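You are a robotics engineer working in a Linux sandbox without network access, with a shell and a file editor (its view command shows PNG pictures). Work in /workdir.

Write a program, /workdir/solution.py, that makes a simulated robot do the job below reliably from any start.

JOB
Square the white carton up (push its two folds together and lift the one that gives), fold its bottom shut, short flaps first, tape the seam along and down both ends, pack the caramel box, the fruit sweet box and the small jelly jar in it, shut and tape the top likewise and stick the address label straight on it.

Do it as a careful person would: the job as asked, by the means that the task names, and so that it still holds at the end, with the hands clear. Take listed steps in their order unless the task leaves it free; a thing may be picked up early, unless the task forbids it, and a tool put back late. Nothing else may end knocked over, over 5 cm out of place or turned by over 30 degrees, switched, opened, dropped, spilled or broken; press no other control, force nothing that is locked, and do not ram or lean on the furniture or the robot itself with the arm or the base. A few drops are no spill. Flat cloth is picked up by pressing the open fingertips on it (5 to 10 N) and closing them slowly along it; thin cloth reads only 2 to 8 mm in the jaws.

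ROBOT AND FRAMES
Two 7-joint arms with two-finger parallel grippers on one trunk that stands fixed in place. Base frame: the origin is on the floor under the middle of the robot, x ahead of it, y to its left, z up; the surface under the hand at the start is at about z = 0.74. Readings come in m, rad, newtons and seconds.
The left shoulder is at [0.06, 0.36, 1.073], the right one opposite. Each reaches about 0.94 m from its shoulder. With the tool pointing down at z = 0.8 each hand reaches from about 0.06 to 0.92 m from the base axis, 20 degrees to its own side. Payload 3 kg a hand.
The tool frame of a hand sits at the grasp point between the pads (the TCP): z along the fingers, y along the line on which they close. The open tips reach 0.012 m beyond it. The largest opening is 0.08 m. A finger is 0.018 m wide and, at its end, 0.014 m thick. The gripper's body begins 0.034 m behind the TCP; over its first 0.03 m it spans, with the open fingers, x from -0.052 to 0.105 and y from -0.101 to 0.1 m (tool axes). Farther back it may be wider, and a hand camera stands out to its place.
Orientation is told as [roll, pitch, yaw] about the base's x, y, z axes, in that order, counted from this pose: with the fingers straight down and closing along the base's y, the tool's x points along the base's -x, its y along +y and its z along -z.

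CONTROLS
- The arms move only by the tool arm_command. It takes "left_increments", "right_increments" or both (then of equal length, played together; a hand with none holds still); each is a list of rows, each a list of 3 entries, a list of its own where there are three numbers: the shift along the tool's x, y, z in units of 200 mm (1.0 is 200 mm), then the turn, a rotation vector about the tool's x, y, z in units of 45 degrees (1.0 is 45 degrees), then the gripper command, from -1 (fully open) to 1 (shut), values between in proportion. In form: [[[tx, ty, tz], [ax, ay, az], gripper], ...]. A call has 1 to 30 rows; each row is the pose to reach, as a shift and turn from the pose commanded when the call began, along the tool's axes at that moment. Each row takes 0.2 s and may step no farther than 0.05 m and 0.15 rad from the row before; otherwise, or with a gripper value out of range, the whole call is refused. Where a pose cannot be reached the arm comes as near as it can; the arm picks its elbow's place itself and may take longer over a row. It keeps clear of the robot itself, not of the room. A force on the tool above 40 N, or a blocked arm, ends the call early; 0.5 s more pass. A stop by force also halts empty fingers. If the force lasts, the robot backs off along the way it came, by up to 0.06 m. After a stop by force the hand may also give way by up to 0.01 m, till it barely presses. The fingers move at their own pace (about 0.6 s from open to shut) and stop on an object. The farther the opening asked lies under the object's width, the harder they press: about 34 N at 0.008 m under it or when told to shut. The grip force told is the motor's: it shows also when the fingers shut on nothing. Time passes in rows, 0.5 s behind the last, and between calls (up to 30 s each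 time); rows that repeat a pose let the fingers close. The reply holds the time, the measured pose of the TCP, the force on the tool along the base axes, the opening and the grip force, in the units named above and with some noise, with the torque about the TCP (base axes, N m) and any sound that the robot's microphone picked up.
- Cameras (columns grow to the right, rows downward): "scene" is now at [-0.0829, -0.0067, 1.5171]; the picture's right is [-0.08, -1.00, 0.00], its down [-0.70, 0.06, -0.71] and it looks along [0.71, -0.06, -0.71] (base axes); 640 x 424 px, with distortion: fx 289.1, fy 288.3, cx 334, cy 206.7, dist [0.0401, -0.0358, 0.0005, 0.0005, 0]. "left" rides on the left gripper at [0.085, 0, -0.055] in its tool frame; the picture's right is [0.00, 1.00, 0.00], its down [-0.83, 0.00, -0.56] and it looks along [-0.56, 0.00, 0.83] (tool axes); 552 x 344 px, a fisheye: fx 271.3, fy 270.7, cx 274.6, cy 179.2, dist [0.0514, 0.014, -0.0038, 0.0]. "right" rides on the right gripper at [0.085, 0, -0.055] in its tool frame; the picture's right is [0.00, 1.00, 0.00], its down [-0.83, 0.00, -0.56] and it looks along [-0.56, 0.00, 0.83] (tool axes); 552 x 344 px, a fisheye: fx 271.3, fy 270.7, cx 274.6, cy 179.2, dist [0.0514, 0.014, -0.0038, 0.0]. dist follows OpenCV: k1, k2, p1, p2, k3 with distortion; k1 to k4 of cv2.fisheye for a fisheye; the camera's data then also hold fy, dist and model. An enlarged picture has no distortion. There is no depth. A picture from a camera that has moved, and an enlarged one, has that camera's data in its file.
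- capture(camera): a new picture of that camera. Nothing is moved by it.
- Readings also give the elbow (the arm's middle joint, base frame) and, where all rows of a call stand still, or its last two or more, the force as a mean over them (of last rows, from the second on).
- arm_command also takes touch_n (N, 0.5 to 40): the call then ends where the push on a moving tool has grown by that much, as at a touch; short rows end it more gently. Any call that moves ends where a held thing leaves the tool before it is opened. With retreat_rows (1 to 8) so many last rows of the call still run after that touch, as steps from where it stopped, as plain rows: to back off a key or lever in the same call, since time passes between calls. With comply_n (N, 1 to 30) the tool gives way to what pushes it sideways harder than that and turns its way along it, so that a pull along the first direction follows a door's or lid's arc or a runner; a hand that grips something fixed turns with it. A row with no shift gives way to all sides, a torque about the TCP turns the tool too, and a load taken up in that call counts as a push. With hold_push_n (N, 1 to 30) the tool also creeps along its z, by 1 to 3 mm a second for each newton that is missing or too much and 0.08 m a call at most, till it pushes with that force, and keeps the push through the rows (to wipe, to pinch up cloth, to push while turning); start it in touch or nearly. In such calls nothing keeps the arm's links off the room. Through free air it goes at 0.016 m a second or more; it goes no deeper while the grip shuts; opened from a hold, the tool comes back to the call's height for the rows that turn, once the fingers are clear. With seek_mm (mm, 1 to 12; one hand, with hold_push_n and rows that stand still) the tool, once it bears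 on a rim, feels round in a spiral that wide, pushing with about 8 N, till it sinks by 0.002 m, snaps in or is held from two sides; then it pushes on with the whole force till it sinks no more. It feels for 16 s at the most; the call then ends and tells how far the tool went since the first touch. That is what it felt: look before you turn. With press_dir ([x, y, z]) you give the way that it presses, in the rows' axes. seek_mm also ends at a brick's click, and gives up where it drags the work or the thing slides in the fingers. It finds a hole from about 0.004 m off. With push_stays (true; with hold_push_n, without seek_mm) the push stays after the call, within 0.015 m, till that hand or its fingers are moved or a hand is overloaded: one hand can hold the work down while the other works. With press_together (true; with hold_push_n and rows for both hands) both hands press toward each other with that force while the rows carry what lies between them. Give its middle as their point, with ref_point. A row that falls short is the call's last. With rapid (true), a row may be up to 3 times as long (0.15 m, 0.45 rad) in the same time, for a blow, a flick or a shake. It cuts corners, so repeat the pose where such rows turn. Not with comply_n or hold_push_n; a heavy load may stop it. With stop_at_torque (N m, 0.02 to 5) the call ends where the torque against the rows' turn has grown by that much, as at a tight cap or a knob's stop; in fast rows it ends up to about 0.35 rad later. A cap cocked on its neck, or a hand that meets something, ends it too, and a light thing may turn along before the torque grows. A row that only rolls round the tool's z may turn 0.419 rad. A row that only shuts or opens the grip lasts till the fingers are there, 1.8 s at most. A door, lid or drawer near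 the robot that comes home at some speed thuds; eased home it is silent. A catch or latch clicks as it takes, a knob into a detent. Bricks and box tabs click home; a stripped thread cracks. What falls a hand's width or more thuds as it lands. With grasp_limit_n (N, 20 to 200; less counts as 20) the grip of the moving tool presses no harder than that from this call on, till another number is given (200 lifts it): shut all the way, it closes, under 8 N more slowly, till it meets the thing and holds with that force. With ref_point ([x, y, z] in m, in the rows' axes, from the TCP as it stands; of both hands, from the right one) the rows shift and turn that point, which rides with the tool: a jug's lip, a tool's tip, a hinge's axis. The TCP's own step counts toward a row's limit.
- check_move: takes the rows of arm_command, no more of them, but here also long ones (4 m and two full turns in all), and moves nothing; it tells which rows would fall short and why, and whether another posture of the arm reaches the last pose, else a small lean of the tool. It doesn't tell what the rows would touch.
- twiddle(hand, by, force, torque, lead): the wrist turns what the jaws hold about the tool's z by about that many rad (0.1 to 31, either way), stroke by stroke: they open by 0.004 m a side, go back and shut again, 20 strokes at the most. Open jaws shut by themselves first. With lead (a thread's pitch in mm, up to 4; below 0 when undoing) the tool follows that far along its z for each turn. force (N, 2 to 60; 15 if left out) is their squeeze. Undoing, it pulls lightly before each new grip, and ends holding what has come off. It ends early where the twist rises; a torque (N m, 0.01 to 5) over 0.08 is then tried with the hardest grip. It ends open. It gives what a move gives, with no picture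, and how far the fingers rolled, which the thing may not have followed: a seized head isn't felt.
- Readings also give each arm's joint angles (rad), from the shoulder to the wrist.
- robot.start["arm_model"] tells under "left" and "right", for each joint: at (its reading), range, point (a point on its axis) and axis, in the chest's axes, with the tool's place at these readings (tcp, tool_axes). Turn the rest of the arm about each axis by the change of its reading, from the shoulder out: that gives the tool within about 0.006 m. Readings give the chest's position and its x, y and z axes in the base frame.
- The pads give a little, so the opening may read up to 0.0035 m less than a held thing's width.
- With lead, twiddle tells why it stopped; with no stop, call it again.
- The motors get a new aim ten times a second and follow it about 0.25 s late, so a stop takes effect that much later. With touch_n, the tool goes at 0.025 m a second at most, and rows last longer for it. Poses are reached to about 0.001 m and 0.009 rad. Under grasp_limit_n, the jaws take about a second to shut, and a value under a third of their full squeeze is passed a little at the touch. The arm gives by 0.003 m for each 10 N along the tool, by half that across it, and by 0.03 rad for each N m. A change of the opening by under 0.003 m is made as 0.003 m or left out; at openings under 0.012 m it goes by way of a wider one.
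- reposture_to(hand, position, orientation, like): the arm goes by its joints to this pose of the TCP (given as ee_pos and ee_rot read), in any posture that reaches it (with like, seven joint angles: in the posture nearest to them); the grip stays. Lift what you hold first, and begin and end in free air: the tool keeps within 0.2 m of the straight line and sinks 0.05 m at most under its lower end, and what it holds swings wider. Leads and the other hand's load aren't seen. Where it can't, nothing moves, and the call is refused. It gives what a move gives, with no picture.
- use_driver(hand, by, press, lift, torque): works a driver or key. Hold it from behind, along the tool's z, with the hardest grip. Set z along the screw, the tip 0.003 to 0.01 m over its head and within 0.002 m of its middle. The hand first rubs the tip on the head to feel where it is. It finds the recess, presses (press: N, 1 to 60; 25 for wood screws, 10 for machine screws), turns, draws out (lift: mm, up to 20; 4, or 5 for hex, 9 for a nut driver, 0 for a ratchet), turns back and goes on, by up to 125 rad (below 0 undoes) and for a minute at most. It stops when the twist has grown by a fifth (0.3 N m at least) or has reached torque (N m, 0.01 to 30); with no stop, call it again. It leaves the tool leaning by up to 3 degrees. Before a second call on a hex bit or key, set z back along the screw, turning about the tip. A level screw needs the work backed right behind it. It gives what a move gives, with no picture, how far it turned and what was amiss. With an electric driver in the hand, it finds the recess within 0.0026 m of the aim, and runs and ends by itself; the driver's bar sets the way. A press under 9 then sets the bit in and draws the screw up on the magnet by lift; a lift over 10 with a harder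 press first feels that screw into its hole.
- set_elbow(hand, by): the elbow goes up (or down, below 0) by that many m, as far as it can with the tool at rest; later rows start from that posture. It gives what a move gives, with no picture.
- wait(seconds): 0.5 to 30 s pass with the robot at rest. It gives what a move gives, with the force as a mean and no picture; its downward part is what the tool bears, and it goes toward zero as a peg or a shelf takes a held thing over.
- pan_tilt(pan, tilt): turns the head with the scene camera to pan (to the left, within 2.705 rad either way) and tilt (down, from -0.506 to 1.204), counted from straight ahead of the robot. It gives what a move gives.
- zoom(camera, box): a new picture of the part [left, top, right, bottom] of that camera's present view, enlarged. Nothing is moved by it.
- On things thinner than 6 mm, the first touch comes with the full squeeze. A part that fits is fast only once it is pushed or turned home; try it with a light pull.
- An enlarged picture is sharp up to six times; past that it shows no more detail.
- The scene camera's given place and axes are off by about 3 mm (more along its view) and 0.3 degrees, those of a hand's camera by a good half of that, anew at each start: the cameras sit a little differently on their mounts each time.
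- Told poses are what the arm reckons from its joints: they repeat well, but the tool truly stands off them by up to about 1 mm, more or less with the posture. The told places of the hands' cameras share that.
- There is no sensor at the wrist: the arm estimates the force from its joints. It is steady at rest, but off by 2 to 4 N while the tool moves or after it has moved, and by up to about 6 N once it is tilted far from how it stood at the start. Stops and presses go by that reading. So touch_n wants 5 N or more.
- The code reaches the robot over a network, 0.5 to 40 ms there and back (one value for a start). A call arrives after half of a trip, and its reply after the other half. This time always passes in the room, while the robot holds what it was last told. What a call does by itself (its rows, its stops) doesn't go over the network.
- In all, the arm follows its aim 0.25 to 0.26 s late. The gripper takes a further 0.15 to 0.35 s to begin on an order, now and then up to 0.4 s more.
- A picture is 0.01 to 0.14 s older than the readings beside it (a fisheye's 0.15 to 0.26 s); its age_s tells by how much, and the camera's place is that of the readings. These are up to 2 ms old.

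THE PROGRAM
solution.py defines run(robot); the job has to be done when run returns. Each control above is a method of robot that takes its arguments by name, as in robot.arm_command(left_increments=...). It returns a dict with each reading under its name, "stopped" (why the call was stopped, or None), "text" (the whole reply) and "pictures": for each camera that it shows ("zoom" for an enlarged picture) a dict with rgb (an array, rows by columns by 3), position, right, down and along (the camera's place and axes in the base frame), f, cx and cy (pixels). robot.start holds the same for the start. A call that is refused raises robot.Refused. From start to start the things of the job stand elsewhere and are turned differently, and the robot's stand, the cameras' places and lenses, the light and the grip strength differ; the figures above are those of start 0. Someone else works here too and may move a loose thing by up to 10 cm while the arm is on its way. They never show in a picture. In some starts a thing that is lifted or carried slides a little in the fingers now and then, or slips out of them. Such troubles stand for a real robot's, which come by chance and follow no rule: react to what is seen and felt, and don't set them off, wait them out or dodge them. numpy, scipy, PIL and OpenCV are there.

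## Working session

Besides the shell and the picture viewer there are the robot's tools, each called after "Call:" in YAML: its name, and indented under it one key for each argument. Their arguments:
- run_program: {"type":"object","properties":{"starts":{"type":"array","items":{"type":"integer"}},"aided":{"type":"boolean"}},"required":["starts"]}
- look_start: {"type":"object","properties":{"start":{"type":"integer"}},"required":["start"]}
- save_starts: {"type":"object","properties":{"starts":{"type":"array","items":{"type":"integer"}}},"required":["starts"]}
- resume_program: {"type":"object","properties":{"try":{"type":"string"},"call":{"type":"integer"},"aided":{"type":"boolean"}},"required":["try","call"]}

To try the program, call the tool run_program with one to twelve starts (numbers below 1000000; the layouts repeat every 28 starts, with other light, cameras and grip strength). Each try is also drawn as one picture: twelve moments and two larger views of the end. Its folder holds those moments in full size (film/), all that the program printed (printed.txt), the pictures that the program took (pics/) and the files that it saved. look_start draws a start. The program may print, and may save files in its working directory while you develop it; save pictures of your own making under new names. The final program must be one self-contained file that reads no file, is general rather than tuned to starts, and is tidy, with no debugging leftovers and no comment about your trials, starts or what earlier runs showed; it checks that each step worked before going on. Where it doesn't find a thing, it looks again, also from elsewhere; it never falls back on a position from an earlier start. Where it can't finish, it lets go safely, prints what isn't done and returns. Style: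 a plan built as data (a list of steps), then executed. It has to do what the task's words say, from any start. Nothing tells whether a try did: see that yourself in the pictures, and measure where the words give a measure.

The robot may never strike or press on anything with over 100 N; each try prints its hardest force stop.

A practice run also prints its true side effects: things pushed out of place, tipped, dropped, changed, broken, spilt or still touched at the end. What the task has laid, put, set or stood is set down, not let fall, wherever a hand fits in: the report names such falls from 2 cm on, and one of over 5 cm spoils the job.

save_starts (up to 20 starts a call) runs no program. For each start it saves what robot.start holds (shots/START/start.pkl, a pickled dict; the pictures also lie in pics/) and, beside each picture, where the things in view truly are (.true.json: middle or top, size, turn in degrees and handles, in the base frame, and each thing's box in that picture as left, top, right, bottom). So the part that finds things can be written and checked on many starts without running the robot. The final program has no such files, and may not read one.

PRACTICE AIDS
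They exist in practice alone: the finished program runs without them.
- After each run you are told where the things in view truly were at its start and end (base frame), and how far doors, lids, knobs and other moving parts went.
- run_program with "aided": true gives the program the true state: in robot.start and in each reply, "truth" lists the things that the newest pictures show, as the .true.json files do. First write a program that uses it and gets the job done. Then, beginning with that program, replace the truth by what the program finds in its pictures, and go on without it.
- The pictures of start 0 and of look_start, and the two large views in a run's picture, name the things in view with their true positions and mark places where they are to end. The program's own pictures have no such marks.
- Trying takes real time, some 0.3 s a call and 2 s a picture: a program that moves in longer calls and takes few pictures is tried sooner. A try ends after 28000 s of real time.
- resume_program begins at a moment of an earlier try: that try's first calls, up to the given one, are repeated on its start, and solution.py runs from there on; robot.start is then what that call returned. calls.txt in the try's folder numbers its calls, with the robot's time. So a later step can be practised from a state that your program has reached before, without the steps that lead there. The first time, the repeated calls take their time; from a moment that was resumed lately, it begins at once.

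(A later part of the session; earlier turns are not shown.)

```bash
cd /workdir && cat src/g_steps.py
```

```text
# ---------------------------------------------------------------- the steps

SETTING_TIME = 20    # seconds for which a crease is held so that it springs back less
FIRM = 14    # the downward push, in N, that keeps the lying carton from sliding while it is bent


# Where the flat carton is clear of the gun, where it is opened and where it then stands;
# where the gun lay, where it can be gripped, where it waits and whether that is elsewhere; balls that fill the room for the work.
Layout = namedtuple('Layout', 'clear flat bench home berth parking aside needed')


def footprint(place, x, y):
    """Points just over the table that fill these ranges."""
    return plane(placed([block(x, y, (0.01, 0.01))], laid(*place))[0], 0.02).reshape(-1, 3)


def survey(job):
    job.search(*list(THINGS)[1:])


def gun_blocks(place):
    return placed(THINGS['tape gun'].blocks, laid(*place))


def gun_fits(rig, place):
    """Whether the gun can lie at this place with room for the hand round its handle."""
    pose, grip = laid(*place), laid(*place) @ GUN_GRIP
    balls = np.vstack([[(*GUN_GRIP.at(*ball[:3]), ball[3] + 0.014) for ball in HAND_BALLS], GUN_BALLS])
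    return ((rig.gaps(pose.all(balls), ['table', 'tape gun']) > balls[:, 3]).all()
            and (distance(rig.room['table'], pose.all(GUN_BALLS) - Z * 0.2) < -0.04).all()
            and bool(rig.imagine(['tape gun'], carried(GUN_BALLS, GUN_GRIP)).ways('right', [[above(grip), grip, grip + 0.01 * X]], ['arm', 'table'])))


def gun_berth(rig, near, reach=0.1, yaws=(0,)):
    """The nearest place at which the gun fits."""
    for shift in sorted(product(steps(-reach, reach, 0.01), steps(-reach, reach, 0.01), yaws), key=lambda shift: norm(shift / vec(1, 1, 150))):
        if gun_fits(rig, near + shift):
            return near + shift
    raise Failed('there is no room to grip the tape gun')


def swept(rig, **ways):
    """The balls that the arms sweep low over the table along these ways."""
    balls = np.vstack([np.c_[middles.reshape(-1, 3), np.tile(radii, len(middles))]
                       for hand, way in ways.items() for middles, radii in [rig.balls(hand, way.track, way.opening)]])
    return balls[balls[:, 2] - balls[:, 3] < TABLE + 0.08]


def rehearse(rig, place):
    """How awkward the work is with the carton at this place, and the room that the arms need before it is packed."""
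    gun, stages = carried(GUN_BALLS, GUN_GRIP), []
    for height in (BOTTOM_UP, UPRIGHT):
        bare, half, shut = (Carton(place, height, *flaps) for flaps in ((0, 0), (90, 0), (90, 90)))
        legs = tape_legs(shut, GUN_GRIP)
        if height == BOTTOM_UP:
            stages += [(shut, [], flip_paths(shut))]
        else:
            stages += [(bare, [], {'left': [packing_path(bare, name, BERTHS[name].grip)], 'right': [[rest('right')]]}) for name in GOODS]
        stages += [(shut, gun, {'left': [path[1:] for path in steady_paths(shut)], 'right': [sum(legs, [])]}),
                   (shut, gun, {'left': [straddle_path(shut)], 'right': [sum(legs[:3], [])]}),
                   (half, [], long_flap_paths(half)), (bare, [], short_flap_paths(bare))]
    cost, needed = 0, []
    for carton, load, paths in stages:
        trial = rig.imagine(['tape gun'] if load else [], load, carton=carton.blocks())
        pairs = trial.pairs(paths, ['carton'])
        if not pairs:
            return np.inf, None
        cost += pairs[0].cost
        if carton.height == BOTTOM_UP:
            needed.append(swept(trial, left=pairs[0].left, right=pairs[0].right))
    return cost, np.vstack(needed)


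def cheapest(options):
    return min(options, key=lambda option: option[0], default=(np.inf, None, None))


def choose_bench(rig, table, berth):
    """The best of the likely places for the standing carton: how awkward it is, the room that it needs, and the place."""
    benches = [vec(*table.at(depth - 0.373, y, 0)[:2], yaw)
               for depth, y, yaw in product((0.105, 0.125, 0.145), steps(-0.4, 0.4, 0.025), (-49, -53, -57, -61))]
    benches.sort(key=lambda place: norm((place - (0.57, 0.35 * place[0] - 0.165, -56)) / (0.08, 0.06, 8)))
    free = (place for place in benches if place[1] < min(0.12, 0.8 * place[0] - 0.37)
            and rig.gaps(footprint(place, (-0.13, 0.13), (-0.09, 0.09)), ['table']).min() > 0.04
            and ('tape gun' not in rig.room or gun_fits(rig.imagine(carton=Carton(place - 0.015 * Y, BOTTOM_UP).blocks()), berth)))
    rated = ((*rehearse(rig, place), place) for place in islice(free, 24))
    return cheapest(islice((option for option in rated if option[0] < np.inf), 2))


def flat_area(place):
    return footprint(place, FOLDS, (-0.14, 0.14))


def flat_places(rig, table, lying):
    """Places to which the flat carton can be slid from where it lies, the nearest first."""
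    places = [vec(*table.at(depth - 0.373, y, 0)[:2], lying[2])
              for depth, y in product(steps(0.11, 0.25, 0.02), steps(-0.1, 0.36, 0.015))]
    least = min(0.012, rig.gaps(flat_area(lying), ['table']).min()) - 0.004
    for place in sorted([lying, *places], key=lambda place: norm((place - lying) / (1, 1, 100))):
        if all(rig.gaps(flat_area(passed), ['table']).min() > least for passed in np.linspace(place, lying, 10)):
            yield place


def choose_flat(rig, table, lying, bench):
    """The best of the near places for opening the carton: how awkward it is, the room that it needs, and the place."""
    def rated():
        free = (place for place in flat_places(rig, table, lying)
                if rig.hand_gap('right', opening_paths(laid(*place))['right'][0], ['table']) > 0.03)
        for place in islice(free, 0, 60, 2):
            for pair in rig.pairs(opening_paths(laid(*place)))[:1]:
                for cost, hand, way in stand_up_ways(rig, laid(*place), 90, bench)[:1]:
                    yield (pair.cost + cost + 8 * norm((place - lying) / (1, 1, 100)),
                           np.vstack([swept(rig, left=pair.left), swept(rig, **{hand: way})]), place)

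    return cheapest(islice(rated(), 6))


def lay_out(job, aside):
    """The places for the work, with the gun left near its own place or set aside, and how awkward they are."""
    table, lying, home = laid(*job.places['table']), job.places['flat carton'], job.places['tape gun']
    rig = job.rig.imagine([*GOODS, 'flat carton', 'tape gun'])

    def with_gun(place):
        return rig.imagine(**{'tape gun': gun_blocks(place)})

    clear, berth = lying, gun_berth(rig, home)
    cost, needed, bench = choose_bench(rig if aside else with_gun(berth), table, berth)
    if bench is None:
        return np.inf, None
    parking = berth
    if aside:
        work = (placed([block((-0.2, 0.28), (-0.11, 0.11), (0, 0.3))], laid(*bench))
                + placed([block((-0.3, 0.3), (-0.05, 0.5), (0, 0.02))], laid(*home)))
        parking = gun_berth(rig.imagine(work=work), berth, 0.4, (0, 40, -40, 80))
        clear = next((place for place in flat_places(with_gun(home), table, lying)
                      if distance(gun_blocks(berth), flat_area(place)).min() > 0.025), lying)
    further, more, flat = choose_flat(with_gun(parking if aside else home), table, clear, bench)
    job.log('benches', round(cost, 1), round(further, 1))
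    if flat is None:
        return np.inf, None
    points = np.vstack([*map(flat_area, (lying, (lying + flat) / 2, clear, flat)), footprint(bench, (-0.24, 0.2), (-0.12, 0.12))])
    return cost + further + 2 * aside, Layout(clear, flat, bench, home, berth, parking, aside,
                                              np.vstack([needed, more, np.insert(points, 3, 0, axis=1)]))


def plan_places(job):
    options = [lay_out(job, False)]
    if options[0][0] > 16:
        options.append(lay_out(job, True))
    job.layout = cheapest(options)[1]
    if job.layout is None:
        raise Failed('there is no place where both arms can work on the carton')
    job.log('places', job.layoutlog())


def stand_up_ways(rig, flat, angle, bench):
    """The best way of each hand that can stand the carton up, the better one first."""
    return sorted((way.cost, hand, way) for hand in HANDS
                  for way in rig.ways(hand, stand_up_paths(flat, angle, bench, hand), ['arm', 'carton'], 0.1)[:1])


def lies_free(job, name, place, margin):
    """Whether one of the goods at this place is so far from the room needed for the work."""
    needed = job.layout.needed
    return (distance(placed(goods_blocks(name), laid(*place)), needed[:, :3]) > needed[:, 3] + margin).all()


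def shift_goods(job, name, suits):
    """Moves one of the goods to a free spot that suits: if possible one from which it can be packed."""
    rig, table, (length, width, _) = job.rig, laid(*job.places['table']), GOODS[name] / 2

    def remoteness(spot):
        beyond = norm(spot[:2] - (SHOULDER * FLIP['left'])[:2]) - (0.84 if name == JAR else 0.755)
        return (beyond > 0) * (1 + 10 * beyond + abs(spot[2]) / 45) + norm((spot - table.at(0 if name == JAR else -0.4, 0.8, 0))[:2])

    spots = [vec(*table.at(x, y, 0)[:2], heading(table.R[:, 0]) + yaw)
             for x, y, yaw in product(steps(-0.31, 0.1, 0.025), steps(0.1, 0.64, 0.025), (0, 45, -45, 90))]
    spots = list(islice((spot for spot in sorted(spots, key=remoteness) if suits(spot)
                         and rig.gaps(footprint(spot, (-length, length), (-width, width)), ['table', name]).min() > 0.05), 0, 60, 5))
    job.log('spots', name, len(spots), spots[:1])
    if not spots:
        raise Failed('there is no room to set the %s aside' % name)
    if 'left' not in job.held:
        slants = product((-22, 22, 45), [0]) if name == JAR else product((0, 22, -22, 45), (0, 12, -12))
        grips = [goods_grip(name, pitch, roll, offset, play)
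                 for pitch, roll in sorted(slants, key=lambda s: abs(s[0]) + 4 * abs(s[1])) for play in (0.02, 0.01)
                 for offset in ((0,) if name == JAR else (0, 0.025, -0.025))]
        job.take('left', name, grips, 0.02, (0,) if name == JAR else (0, 28, -28))
    job.put('left', [spot + (0, 0, spin) for spot in spots for spin in range(0, 360, LOADS[name].period)])


def packable(rig, name, place):
    """Whether one of the goods can be taken from this place with the grip that it is packed with."""
    grips = [laid(*(place + Z * spin)) @ BERTHS[name].grip for spin in range(0, 360, LOADS[name].period)]
    return bool(rig.ways('left', [[above(grip), grip, grip + 0.01 * X] for grip in grips], ['arm', name], 1))


def clear_goods(job):
    """Sets aside the goods that lie in the way or could not be packed from where they lie."""
    for name in (JAR, CARAMEL, FRUIT):
        later = job.rig.imagine(['flat carton'], carton=Carton(job.layout.bench, UPRIGHT).blocks())
        if not (name in later.room and lies_free(job, name, job.places[name], 0.02) and packable(later, name, job.places[name])):
            shift_goods(job, name, lambda spot: lies_free(job, name, spot, 0.03))


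def slide_carton(job, goal=None):
    if 'tube' not in job.places:
        job.rig.park('right')
        job.slide('left', 'flat carton', job.layout.flat if goal is None else goal, (0.085, 0, 0.012), 7)


def overbend(job, hand, hand_at):
    """Bends the lying carton on from square, lets the creases set, and eases it back.

    The hand runs ahead of the wall's arc, so that it drags the carton a little and cannot slide off its edge.
    """
    rig, angles = job.rig, steps(90, 134, 1.2)
    shift = rig.pose(hand).p - hand_at(90).p + 0.025 * unit(hand_at(91).p - hand_at(89).p)
    path = [hand_at(a) + shift for a in angles]
    job.log('alone')
    rig.move(hand, path[0], step=0.004)
    job.log('ahead')
    for _ in range(4):
        if angles[rig.progress(hand, path)] < 130:
            rig.play({hand: path[rig.progress(hand, path) + 1:]}, touch_n=12)
            job.log('bent', angles[rig.progress(hand, path)], (rig.pose(hand).p - path[rig.progress(hand, path)].p)[2])
    rig.robot.wait(seconds=SETTING_TIME)
    angle = angles[rig.progress(hand, path)]
    rig.play({hand: rig.fitted(hand, [hand_at(a) + shift + Z * 0.0002 * (angle - a) for a in steps(angle, 82, 1.2)], Z)})
    job.log('eased')
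    job.rise(hand, 0.03)


def raise_fold(job, flat, angle):
    """Pushes the folds together and lifts the right one, from this angle of the short walls to far past square."""
    rig, u = job.rig, flat.R[:, 0]
    rig.move_both({hand: paths[0][1] + Z * 0.002 for hand, paths in opening_paths(flat, angle).items()}, 0.005, touch_n=12)
    job.lower('left', backstop(flat, angle), 0.004, 6)
    rig.move('right', lifted_fold(flat, angle) + u * 0.012, step=0.004, touch_n=12)
    rig.move('right', lifted_fold(flat, angle) - u * 0.025, step=0.002, touch_n=8)
    flat = flat + u * ((rig.pose('left').at(-TIP_HALF, 0, TIP) - flat.p) @ u + LONG)

    def arc(first, last, size):
        return [lifted_fold(flat, max(a, angle)) for a in steps(first, last, size)]

    def check(at, least, most):
        job.log('arc', at, (rig.pose('right').p - lifted_fold(flat, max(at, angle)).p) @ flat.R)
        if not least < (lifted_fold(flat, max(at, angle)).p - rig.pose('right').p) @ u < most:
            raise Failed('the fold does not rise')

    for first, last in ((1, FLAT), (FLAT, 4), (4, 7), (7, 18)):
        if last >= angle:
            rig.press('right', arc(first, last, (last - first) / 8), -u, 19 + 3 * job.tries)
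            check(last, -0.004, 0.025)
    rig.play({'right': [pose - u * 0.003 for pose in arc(19, 45, 1.6)]}, touch_n=12)
    check(45, -0.015, 0.015)
    job.note_tube(*place_of(flat), 90)
    left = rig.pose('left')
    rig.move('left', left.turned(backstop(flat, 90).R @ left.R.T, left.at(TIP_HALF, 0, TIP)) + Z * 0.001)
    rig.play({'right': arc(46, 78, 1.6)})
    rig.press('right', arc(78, 87, 0.5), -Z, FIRM)
    job.log('arc', 87, (rig.pose('right').p - lifted_fold(flat, 87).p) @ flat.R)
    left = rig.pose('left')
    rig.move('left', *(left - u * out + Z * up for out, up in ((0.006, 0), (0.013, 0), (0.03, 0.002), (0.07, 0.1), (0.2, 0.15))))
    overbend(job, 'right', lambda a: lifted_fold(flat, a))


def open_carton(job):
    if 'tube' in job.places:
        return
    rig = job.rig
    rig.approach_both(opening_paths(laid(*job.places['flat carton'])), ['flat carton'])
    place, share = fit([rig.view(hand) for hand in HANDS], lambda *at: THINGS['flat carton'].outline.moved(laid(*at)),
                       job.places['flat carton'], vec(0.01, 0.01, 2), 0.016)
    job.log('find', 'flat carton', place, 0, share)
    if share < 0.3:
        raise Failed('the flat carton is no longer where it was')
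    del rig.room['flat carton']
    job.note_tube(*place, 45)
    raise_fold(job, laid(*place), FLAT)


def sight_tube(job):
    """Measures where the opened carton lies and how far it is open."""
    rig, guess = job.rig, job.places['tube'][:3]
    views = job.look_at(laid(*guess).at(0, 0, 0.12), HANDS)

    def best(guesses):
        return max((fit(views, lying_tube, values, vec(0.02, 0.02, 8, 10), 0.03) for values in guesses), key=lambda found: found[1])

    values, share = best([*guess, angle] for angle in (90, 75))
    if share < 0.6:
        values, share = best([values, *([*hunt(views[0], lying_tube, [*guess, angle]), angle] for angle in (90, 70, 50, 30, 15, 4))])
    job.log('tube', values, share)
    if share < 0.4:
        raise Failed('the carton is not to be seen')
    job.note_tube(*values)
    return laid(*values[:3]), values[3]


def push_back(job, flat, by):
    """Pushes the half open carton to the right by its left fold."""
    rig, u = job.rig, flat.R[:, 0]
    start = backstop(flat, FLAT).jaws(0.08) + Z * 0.002
    path = [start + Z * 0.1, start, start + u * by, start + u * (by - 0.02) + Z * 0.1]
    rig.park('right')
    rig.approach('left', [[pose + Z * 0.004 for pose in path]], ['carton', 'pushed'])
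    rig.move('left', *path, step=0.005, touch_n=12)
    job.note_tube(*place_of(flat + u * by), job.places['tube'][3])


def bend_from_above(job, flat, angle):
    """Bends the nearly square carton on with one hand on its upper wall."""
    rig, turns = job.rig, (0, 180, -30, 150, 30, 210)
    hand, index = rig.approach_either([[on_tube(flat, angle, toward) + Z * 0.03, *(on_tube(flat, a, toward) for a in steps(angle, 140, 10))]
                                       for toward in turns], ['carton'], 0.05)
    job.lower(hand, on_tube(flat, angle, turns[index]), 0.002, 5)
    rig.press(hand, [on_tube(flat, max(a, angle), turns[index]) for a in steps(angle - 12, 90, 1)], -Z, FIRM)
    overbend(job, hand, lambda a: on_tube(flat, a, turns[index]))


def square_carton(job):
    for least in (87, 86, 85, 83, 80):
        flat, angle = sight_tube(job)
        astray = (laid(*job.layout.flat).p - flat.p) @ flat.R[:, 0]
        if angle > least - 3 * job.tries:
            return
        if angle < 4:
            del job.places['tube'], job.rig.room['carton']
            job.note('flat carton', place_of(flat))
            raise Failed('the carton is still flat')
        if angle > 78:
            bend_from_above(job, flat, angle)
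        elif astray > 0.03:
            push_back(job, flat, astray + 0.01)
        else:
            job.rig.approach_both(opening_paths(flat, angle), ['carton'])
            raise_fold(job, flat, angle)
    raise Failed('the carton does not stay square')


def stand_carton_up(job):
    rig = job.rig
    flat, angle = laid(*job.places['tube'][:3]), job.places['tube'][3]
    ways = stand_up_ways(rig, flat, angle, job.layout.bench)
    if not ways:
        raise Failed('no arm can stand the carton up')
    hand = ways[0][1]
    paths = stand_up_paths(flat, angle, job.layout.bench, hand)
    rig.park(other(hand))
    before, pinch, *carry, down = paths[rig.approach(hand, paths, ['carton'], 0.1)]
    rig.move(hand, pinch, step=0.01)
    rig.jaws(hand, 0, grasp_limit_n=20)
    job.log('pinch', hand, rig.width(hand))
    if not 0.001 < rig.width(hand) < 0.008:
        rig.jaws(hand, pinch.opening)
        rig.move(hand, before)
        raise Failed('the flap is not in the fingers')
    if rig.move(hand, *carry, step=0.012) or rig.width(hand) < 0.001:
        rig.jaws(hand, pinch.opening)
        raise Failed('the carton has slipped out of the hand')
    job.log('carried', rig.width(hand))
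    job.lower(hand, down, 0.006, 5)
    job.log('down')
    rig.jaws(hand, 0.03)
    job.rise(hand, 0.06)
    job.bench, job.carton = job.layout.bench, Carton(job.layout.bench, BOTTOM_UP)
    job.note_carton()


def fold_short_flaps(job):
    rig = job.rig
    paths, carton = job.close_in(short_flap_paths), job.carton
    if not rig.play({hand: between(path[:-4], 0.006) for hand, path in paths.items()}, touch_n=18):
        rig.play({hand: between(path[-5:], 0.001) for hand, path in paths.items()}, touch_n=8)
    job.log('folded')
    angle = 5 * min(rig.progress(hand, path) for hand, path in paths.items()) - 5
    rig.robot.wait(seconds=SETTING_TIME)
    rig.retrace(paths, 29)
    rig.move_both({hand: rig.pose(hand) + carton.u * SIDE[hand] * 0.07 * (angle > 90) + Z * 0.02 for hand in HANDS})
    job.note_carton(short=min(92, 0.6 * angle))
    if angle < 138:
        raise Failed('the short flaps catch on something')


def fold_long_flaps(job):
    rig = job.rig
    paths, carton = job.close_in(long_flap_paths), job.carton
    rig.play({hand: between(path, 0.006) for hand, path in paths.items()}, touch_n=18)
    job.log('folded')
    angle = 5 * min(rig.progress(hand, path) for hand, path in paths.items()) - 5
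    rig.retrace(paths, 14)
    if angle < 60:
        raise Failed('the long flaps catch on the short ones')
    rig.move_both({hand: rig.pose(hand) - carton.w * SIDE[hand] * 0.03 + Z * 0.04 for hand in HANDS})
    job.note_carton(long=45)


def slide_gun(job, goal):
    job.rig.park('left')
    if norm((goal - job.places['tape gun'])[:2]) > 0.012:
        job.slide('right', 'tape gun', goal, GUN_HUB, 10)


def take_gun(job):
    if 'right' in job.held:
        return
    slide_gun(job, gun_berth(job.rig, job.places['tape gun']))
    job.take('right', 'tape gun', [GUN_GRIP])


def carry_gun(job, goal):
    take_gun(job)
    job.put('right', [goal])


def park_gun(job):
    if job.layout.aside:
        slide_carton(job, job.layout.clear)
        carry_gun(job, job.layout.parking)


def hold_down(job, path, force):
    rig = job.rig
    rig.move('left', path[-1] + Z * 0.004, step=0.004, touch_n=force)
    rig.press('left', [rig.pose('left')] * 5, -Z, force, push_stays=True)


def bear(job, aimed, pose, way, face):
    """Presses the roller this way on a face that should pass through the point; tells how much deeper the face lies."""
    rig, depth = job.rig, 0
    for _ in range(6):
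        goal = pose + way * depth
        rig.play({'right': between([aimed, goal], 0.003) + [goal]}, aimed)
        found = (rig.pose('right').at(*job.held['right'][1].inverse().at(*GUN_ROLLER)) - face) @ way + ROLLER
        job.log('bear', found, job.gunlog())
        if found < depth + 0.002:
            return goal, found
        aimed, depth = goal, found
    raise Failed('the roller does not find the carton')


def roll(job, aimed, leg, shift):
    path = between([aimed, *(pose + shift for pose in leg)], 0.005)
    if job.rig.play({'right': path}, aimed, touch_n=20):
        raise Failed('the tape gun is caught')
    return path[-1]


def change_hold(job, ahead):
    """Moves the left hand from the seam to where the right arm does not meet it on the path ahead."""
    rig, paths = job.rig, steady_paths(job.carton)
    job.rise('left', 0.05)
    theirs = rig.balls('right', follow('right', between([rig.pose('right'), *ahead]), rig.joints('right')[None])[0][0, ::2])
    rated = [(way.cost + crowding(apart(*theirs, *rig.balls('left', way.track[-1:], way.opening))), way)
             for way in rig.ways('left', paths, ['carton'])]
    for cost, way in sorted(rated, key=lambda option: option[0])[:24:2]:
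        if cost < np.inf and rig.travel('left', way.track[0]):
            rig.jaws('left', way.opening)
            job.log('steady', way.index, round(cost, 1), apart(*theirs, *rig.balls('left', follow('left', paths[way.index], rig.joints('left')[None])[0][0, -1:])).min())
            return hold_down(job, paths[way.index], 25)
    raise Failed('the left hand finds no hold')


def tape_seam(job):
    rig = job.rig
    job.sight(['left'])
    carton, grip = job.carton, job.held['right'][1]
    legs, u = tape_legs(carton, grip, 1 + 0.15 * job.tries), carton.u
    rig.park('left')
    pairs = rig.imagine([], rig.load['right'], carton=carton.changed(long=90).blocks()).pairs(
        {'left': [path[1:] for path in steady_paths(carton)], 'right': [sum(legs, [])]}, ['carton'])
    if not any(rig.travel('right', pair.right.track[0]) for pair in pairs[:20:5]):
        raise Failed('the arms find no way to tape the carton')
    job.check_hold('right')
    rig.approach('left', [straddle_path(carton)], ['carton'])
    job.confirm([rig.view('left'), rig.view('scene')])
    hold_down(job, straddle_path(carton), 18)
    job.note_carton(long=90)
    job.log('held', job.gunlog())
    rig.move('right', *legs[0], step=0.004)
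    aimed, along = bear(job, rig.pose('right'), legs[1][0], -u, carton.at(LONG + CARD, 0, 0))
    shift = -u * along
    aimed = roll(job, aimed, legs[1], shift)
    aimed, down = bear(job, aimed, legs[2][0] + shift, -Z, carton.at(0, 0, 0))
    shift = shift - Z * down
    roll(job, aimed, legs[2], shift)
    change_hold(job, sum(legs[3:], []))
    aimed = roll(job, rig.pose('right'), legs[3], shift)
    aimed, along = bear(job, aimed, legs[4][0] + shift, u, carton.at(-LONG - CARD, 0, 0) + shift)
    roll(job, aimed, legs[4], shift + u * along)
    rig.move('right', *legs[5], step=0.004)
    job.rise('left', 0.05)


def put_gun(job):
    job.rig.park('left')
    if 'right' in job.held:
        job.put('right', [job.layout.parking, job.places['tape gun']])


def shift_parcel(job):
    """Pushes the taped carton to the left if it stands where the gun belongs."""
    left = laid(*job.places['table']).R[:, 1]
    by = next((by for by in steps(0, 0.3, 0.02)
               if gun_fits(job.rig.imagine(carton=job.carton.changed(place=job.carton.place + left * by).blocks()), job.layout.berth)), 0)
    if by:
        job.log('benches', 'parcel', round(by, 2))
        job.bench = job.carton.place + left * (by + 0.04)
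        job.sight()


def fetch_gun(job):
    if job.layout.aside:
        carry_gun(job, job.layout.berth)


def return_gun(job):
    slide_gun(job, job.layout.home)


def check_tape(job):
    job.sight()
    rig, carton = job.rig, job.carton
    for hand in HANDS:
        out = SIDE[hand] * carton.u
        target = carton.at(SIDE[hand] * LONG, 0, 0)
        rig.approach(hand, [[Pose(target + o * 0.12 + Z * 0.12, leaning(o, 12, o), 0.08)] for a in (0, 25, -25, 45, -45) for o in [turn(Z, a) @ out]],
                     dislike=0.1)
        line = np.array([carton.at(SIDE[hand] * along, 0, 0) for along in steps(0, 0.11, 0.01)]
                        + [target + out * CARD - Z * down for down in steps(0.012, 0.04, 0.007)])
        brown = tint(rig.view(hand).colours(line[:, None] + vec(-0.055, -0.012, 0.012, 0.055)[:, None] * carton.w), 0, 2)
        job.log('tape', (brown[:, 1:3].min(1) - brown[:, ::3].max(1)).min())
        if not (brown[:, 1:3].min(1) - brown[:, ::3].max(1) > 0.3).all():
            raise Failed('the tape does not cover the seam and both ends')


def flip_carton(job):
    rig = job.rig
    paths, carton = job.close_in(flip_paths), job.carton
    rig.move_both({hand: paths[hand][1] + carton.u * SIDE[hand] * 0.006 for hand in HANDS}, 0.006)
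    rig.move_both({hand: paths[hand][1] for hand in HANDS}, 0.001, touch_n=8)
    rig.play({hand: [rig.pose(hand)] * 10 for hand in HANDS}, hold_push_n=14, press_together=True)
    rig.play({hand: rig.fitted(hand, paths[hand][1:-1], carton.u) for hand in HANDS}, hold_push_n=14, press_together=True)
    job.log('down')
    rig.move_both({hand: paths[hand][-1] for hand in HANDS}, 0.002)
    job.log('free')
    job.note_carton(height=UPRIGHT, short=0, long=0)


def pack(job, name):
    rig = job.rig
    if 'left' not in job.held:
        if not packable(rig, name, job.places[name]):
            shift_goods(job, name, lambda spot: norm((spot - job.carton.place)[:2]) > 0.3)
        job.take('left', name, [BERTHS[name].grip])
    views = job.sight(['right'])
    rig.park('right')
    rig.approach('left', [packing_path(job.carton, name, job.held['left'][1])], ['carton', 'table'])
    job.check_hold('left')
    job.note_carton(place=job.confirm(views + [rig.views['left']]))
    path = packing_path(job.carton, name, job.held['left'][1])
    rig.move('left', *path[:-1], step=0.005, touch_n=8)
    high = job.lower('left', path[-1], 0.002)
    job.log('lowered', high)
    job.let_go('left', GOODS[name][1] + 0.012)
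    now = rig.pose('left')
    rig.move('left', now - now.R[:, 2] * 0.01 + Z * 0.01, step=0.003)
    rig.move('left', now + Z * 0.04, now + Z * 0.24, step=0.01)
    rig.view('left')
    job.log('out', job.goodslog())


def take_label(job):
    rig = job.rig
    rig.park('left')
    styles = [style for style in PINCHES if any(way.cost < 1.5 for way in rig.ways('right', label_paths(job.carton, style), ['carton']))]
    index, (over, before, pinch, lifted, away) = job.reach_for('right', 'label', lambda label: [pinch_path(label, style) for style in styles], 0.2)
    job.pinch = styles[index]
    job.log('benches', job.pinch)
    rig.move('right', over, before)
    rig.move('right', pinch, lifted, step=0.004, touch_n=8)
    rig.jaws('right', 0, grasp_limit_n=200)
    job.log('pinched', rig.width('right'), job.labellog())
    rig.move('right', away.jaws(0), step=0.005)
    job.log('drawn', rig.width('right'), job.labellog())
    rig.load['right'] = [(x, 0, z, 0.03) for x in (-0.015, 0.015) for z in (0.035, 0.08)]


def stick_label(job):
    rig = job.rig
    job.sight(['left'])
    rig.park('left')
    paths = label_paths(job.carton, job.pinch)
    index = rig.approach('right', paths, ['carton'])
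    over, *lay, away = paths[index]
    job.log('over', index, job.labellog())
    rig.view('scene')
    rig.view('scene', [rig.pose('right').at(0, 0, 0.05) + vec(*p) for p in oblong(0.1, 0.1, 0)])
    rig.view('right')
    rig.move('right', over, *lay, step=0.004)
    job.log('laid')
    rig.jaws('right', 0.012)
    rig.move('right', away.jaws(0.012), step=0.003)
    rig.load['right'] = []


def press_label(job):
    rig, carton = job.rig, job.carton
    rig.park('right')
    paths = [[tip_at(carton.at(along, LABEL_ASIDE, height), axes(-Z, s * carton.u), -Z, 0.03) for along in (-0.038, 0, 0.038) for height in (0.015, 0)]
             for s in (1, -1)]
    path = paths[rig.approach('left', [[path[0] + Z * 0.1, *path] for path in paths], ['carton'])]
    for over, touch in zip(path[::2], path[1::2]):
        rig.move('left', over)
        job.lower('left', touch, 0.004)
        rig.move('left', over)
    job.rise('left', 0.1)
    job.sight()
    job.log('label', job.stucklog())
```

```bash
cd /workdir && cat src/h_plan.py
```

```text
# ---------------------------------------------------------------- the plan
# Each step: what it is, how it is done, and how many steps to go back if it fails.

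Step = namedtuple('Step', 'what action back arguments', defaults=(0, ()))
PLAN = [
    Step('look the table over', survey),
    Step('choose where to work', plan_places, 1),
    Step('set the goods aside', clear_goods),
    Step('set the tape gun aside', park_gun),
    Step('slide the flat carton between the hands', slide_carton),
    Step('open the carton', open_carton, 1),
    Step('square the carton', square_carton, 2),
    Step('stand the carton bottom up', stand_carton_up, 1),
    Step('fold the short bottom flaps', fold_short_flaps),
    Step('fold the long bottom flaps', fold_long_flaps, 1),
    Step('take the tape gun', take_gun),
    Step('tape the bottom', tape_seam, 1),
    Step('put the tape gun down', put_gun),
    Step('check the bottom tape', check_tape, 3),
    Step('turn the carton upright', flip_carton),
    Step('pack the caramel box', pack, 0, [CARAMEL]),
    Step('pack the fruit sweet box', pack, 0, [FRUIT]),
    Step('pack the jelly jar', pack, 0, [JAR]),
    Step('fold the short top flaps', fold_short_flaps),
    Step('fold the long top flaps', fold_long_flaps, 1),
    Step('take the tape gun again', take_gun),
    Step('tape the top', tape_seam, 1),
    Step('put the tape gun down again', put_gun),
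    Step('check the top tape', check_tape, 3),
    Step('slide the parcel aside', shift_parcel),
    Step('fetch the tape gun', fetch_gun),
    Step('slide the tape gun back', return_gun),
    Step('take the label', take_label),
    Step('stick the label on', stick_label),
    Step('press the label down', press_label),
]
TRIES = 4


def run(robot):
    job, at, failures = Job(robot), 0, [0] * len(PLAN)
    while at < len(PLAN):
        step, job.tries = PLAN[at], max(failures[at:])
        try:
            step.action(job, *step.arguments)
            at += 1
        except (Failed, robot.Refused) as why:
            print('Could not %s: %s.' % (step.what, why))
            failures[at] += 1
            job.back_off()
            if failures[at] == TRIES:
                job.give_up()
                print('Not done: %s.' % '; '.join(step.what for step in PLAN[at:]))
                return
            at -= step.back
```

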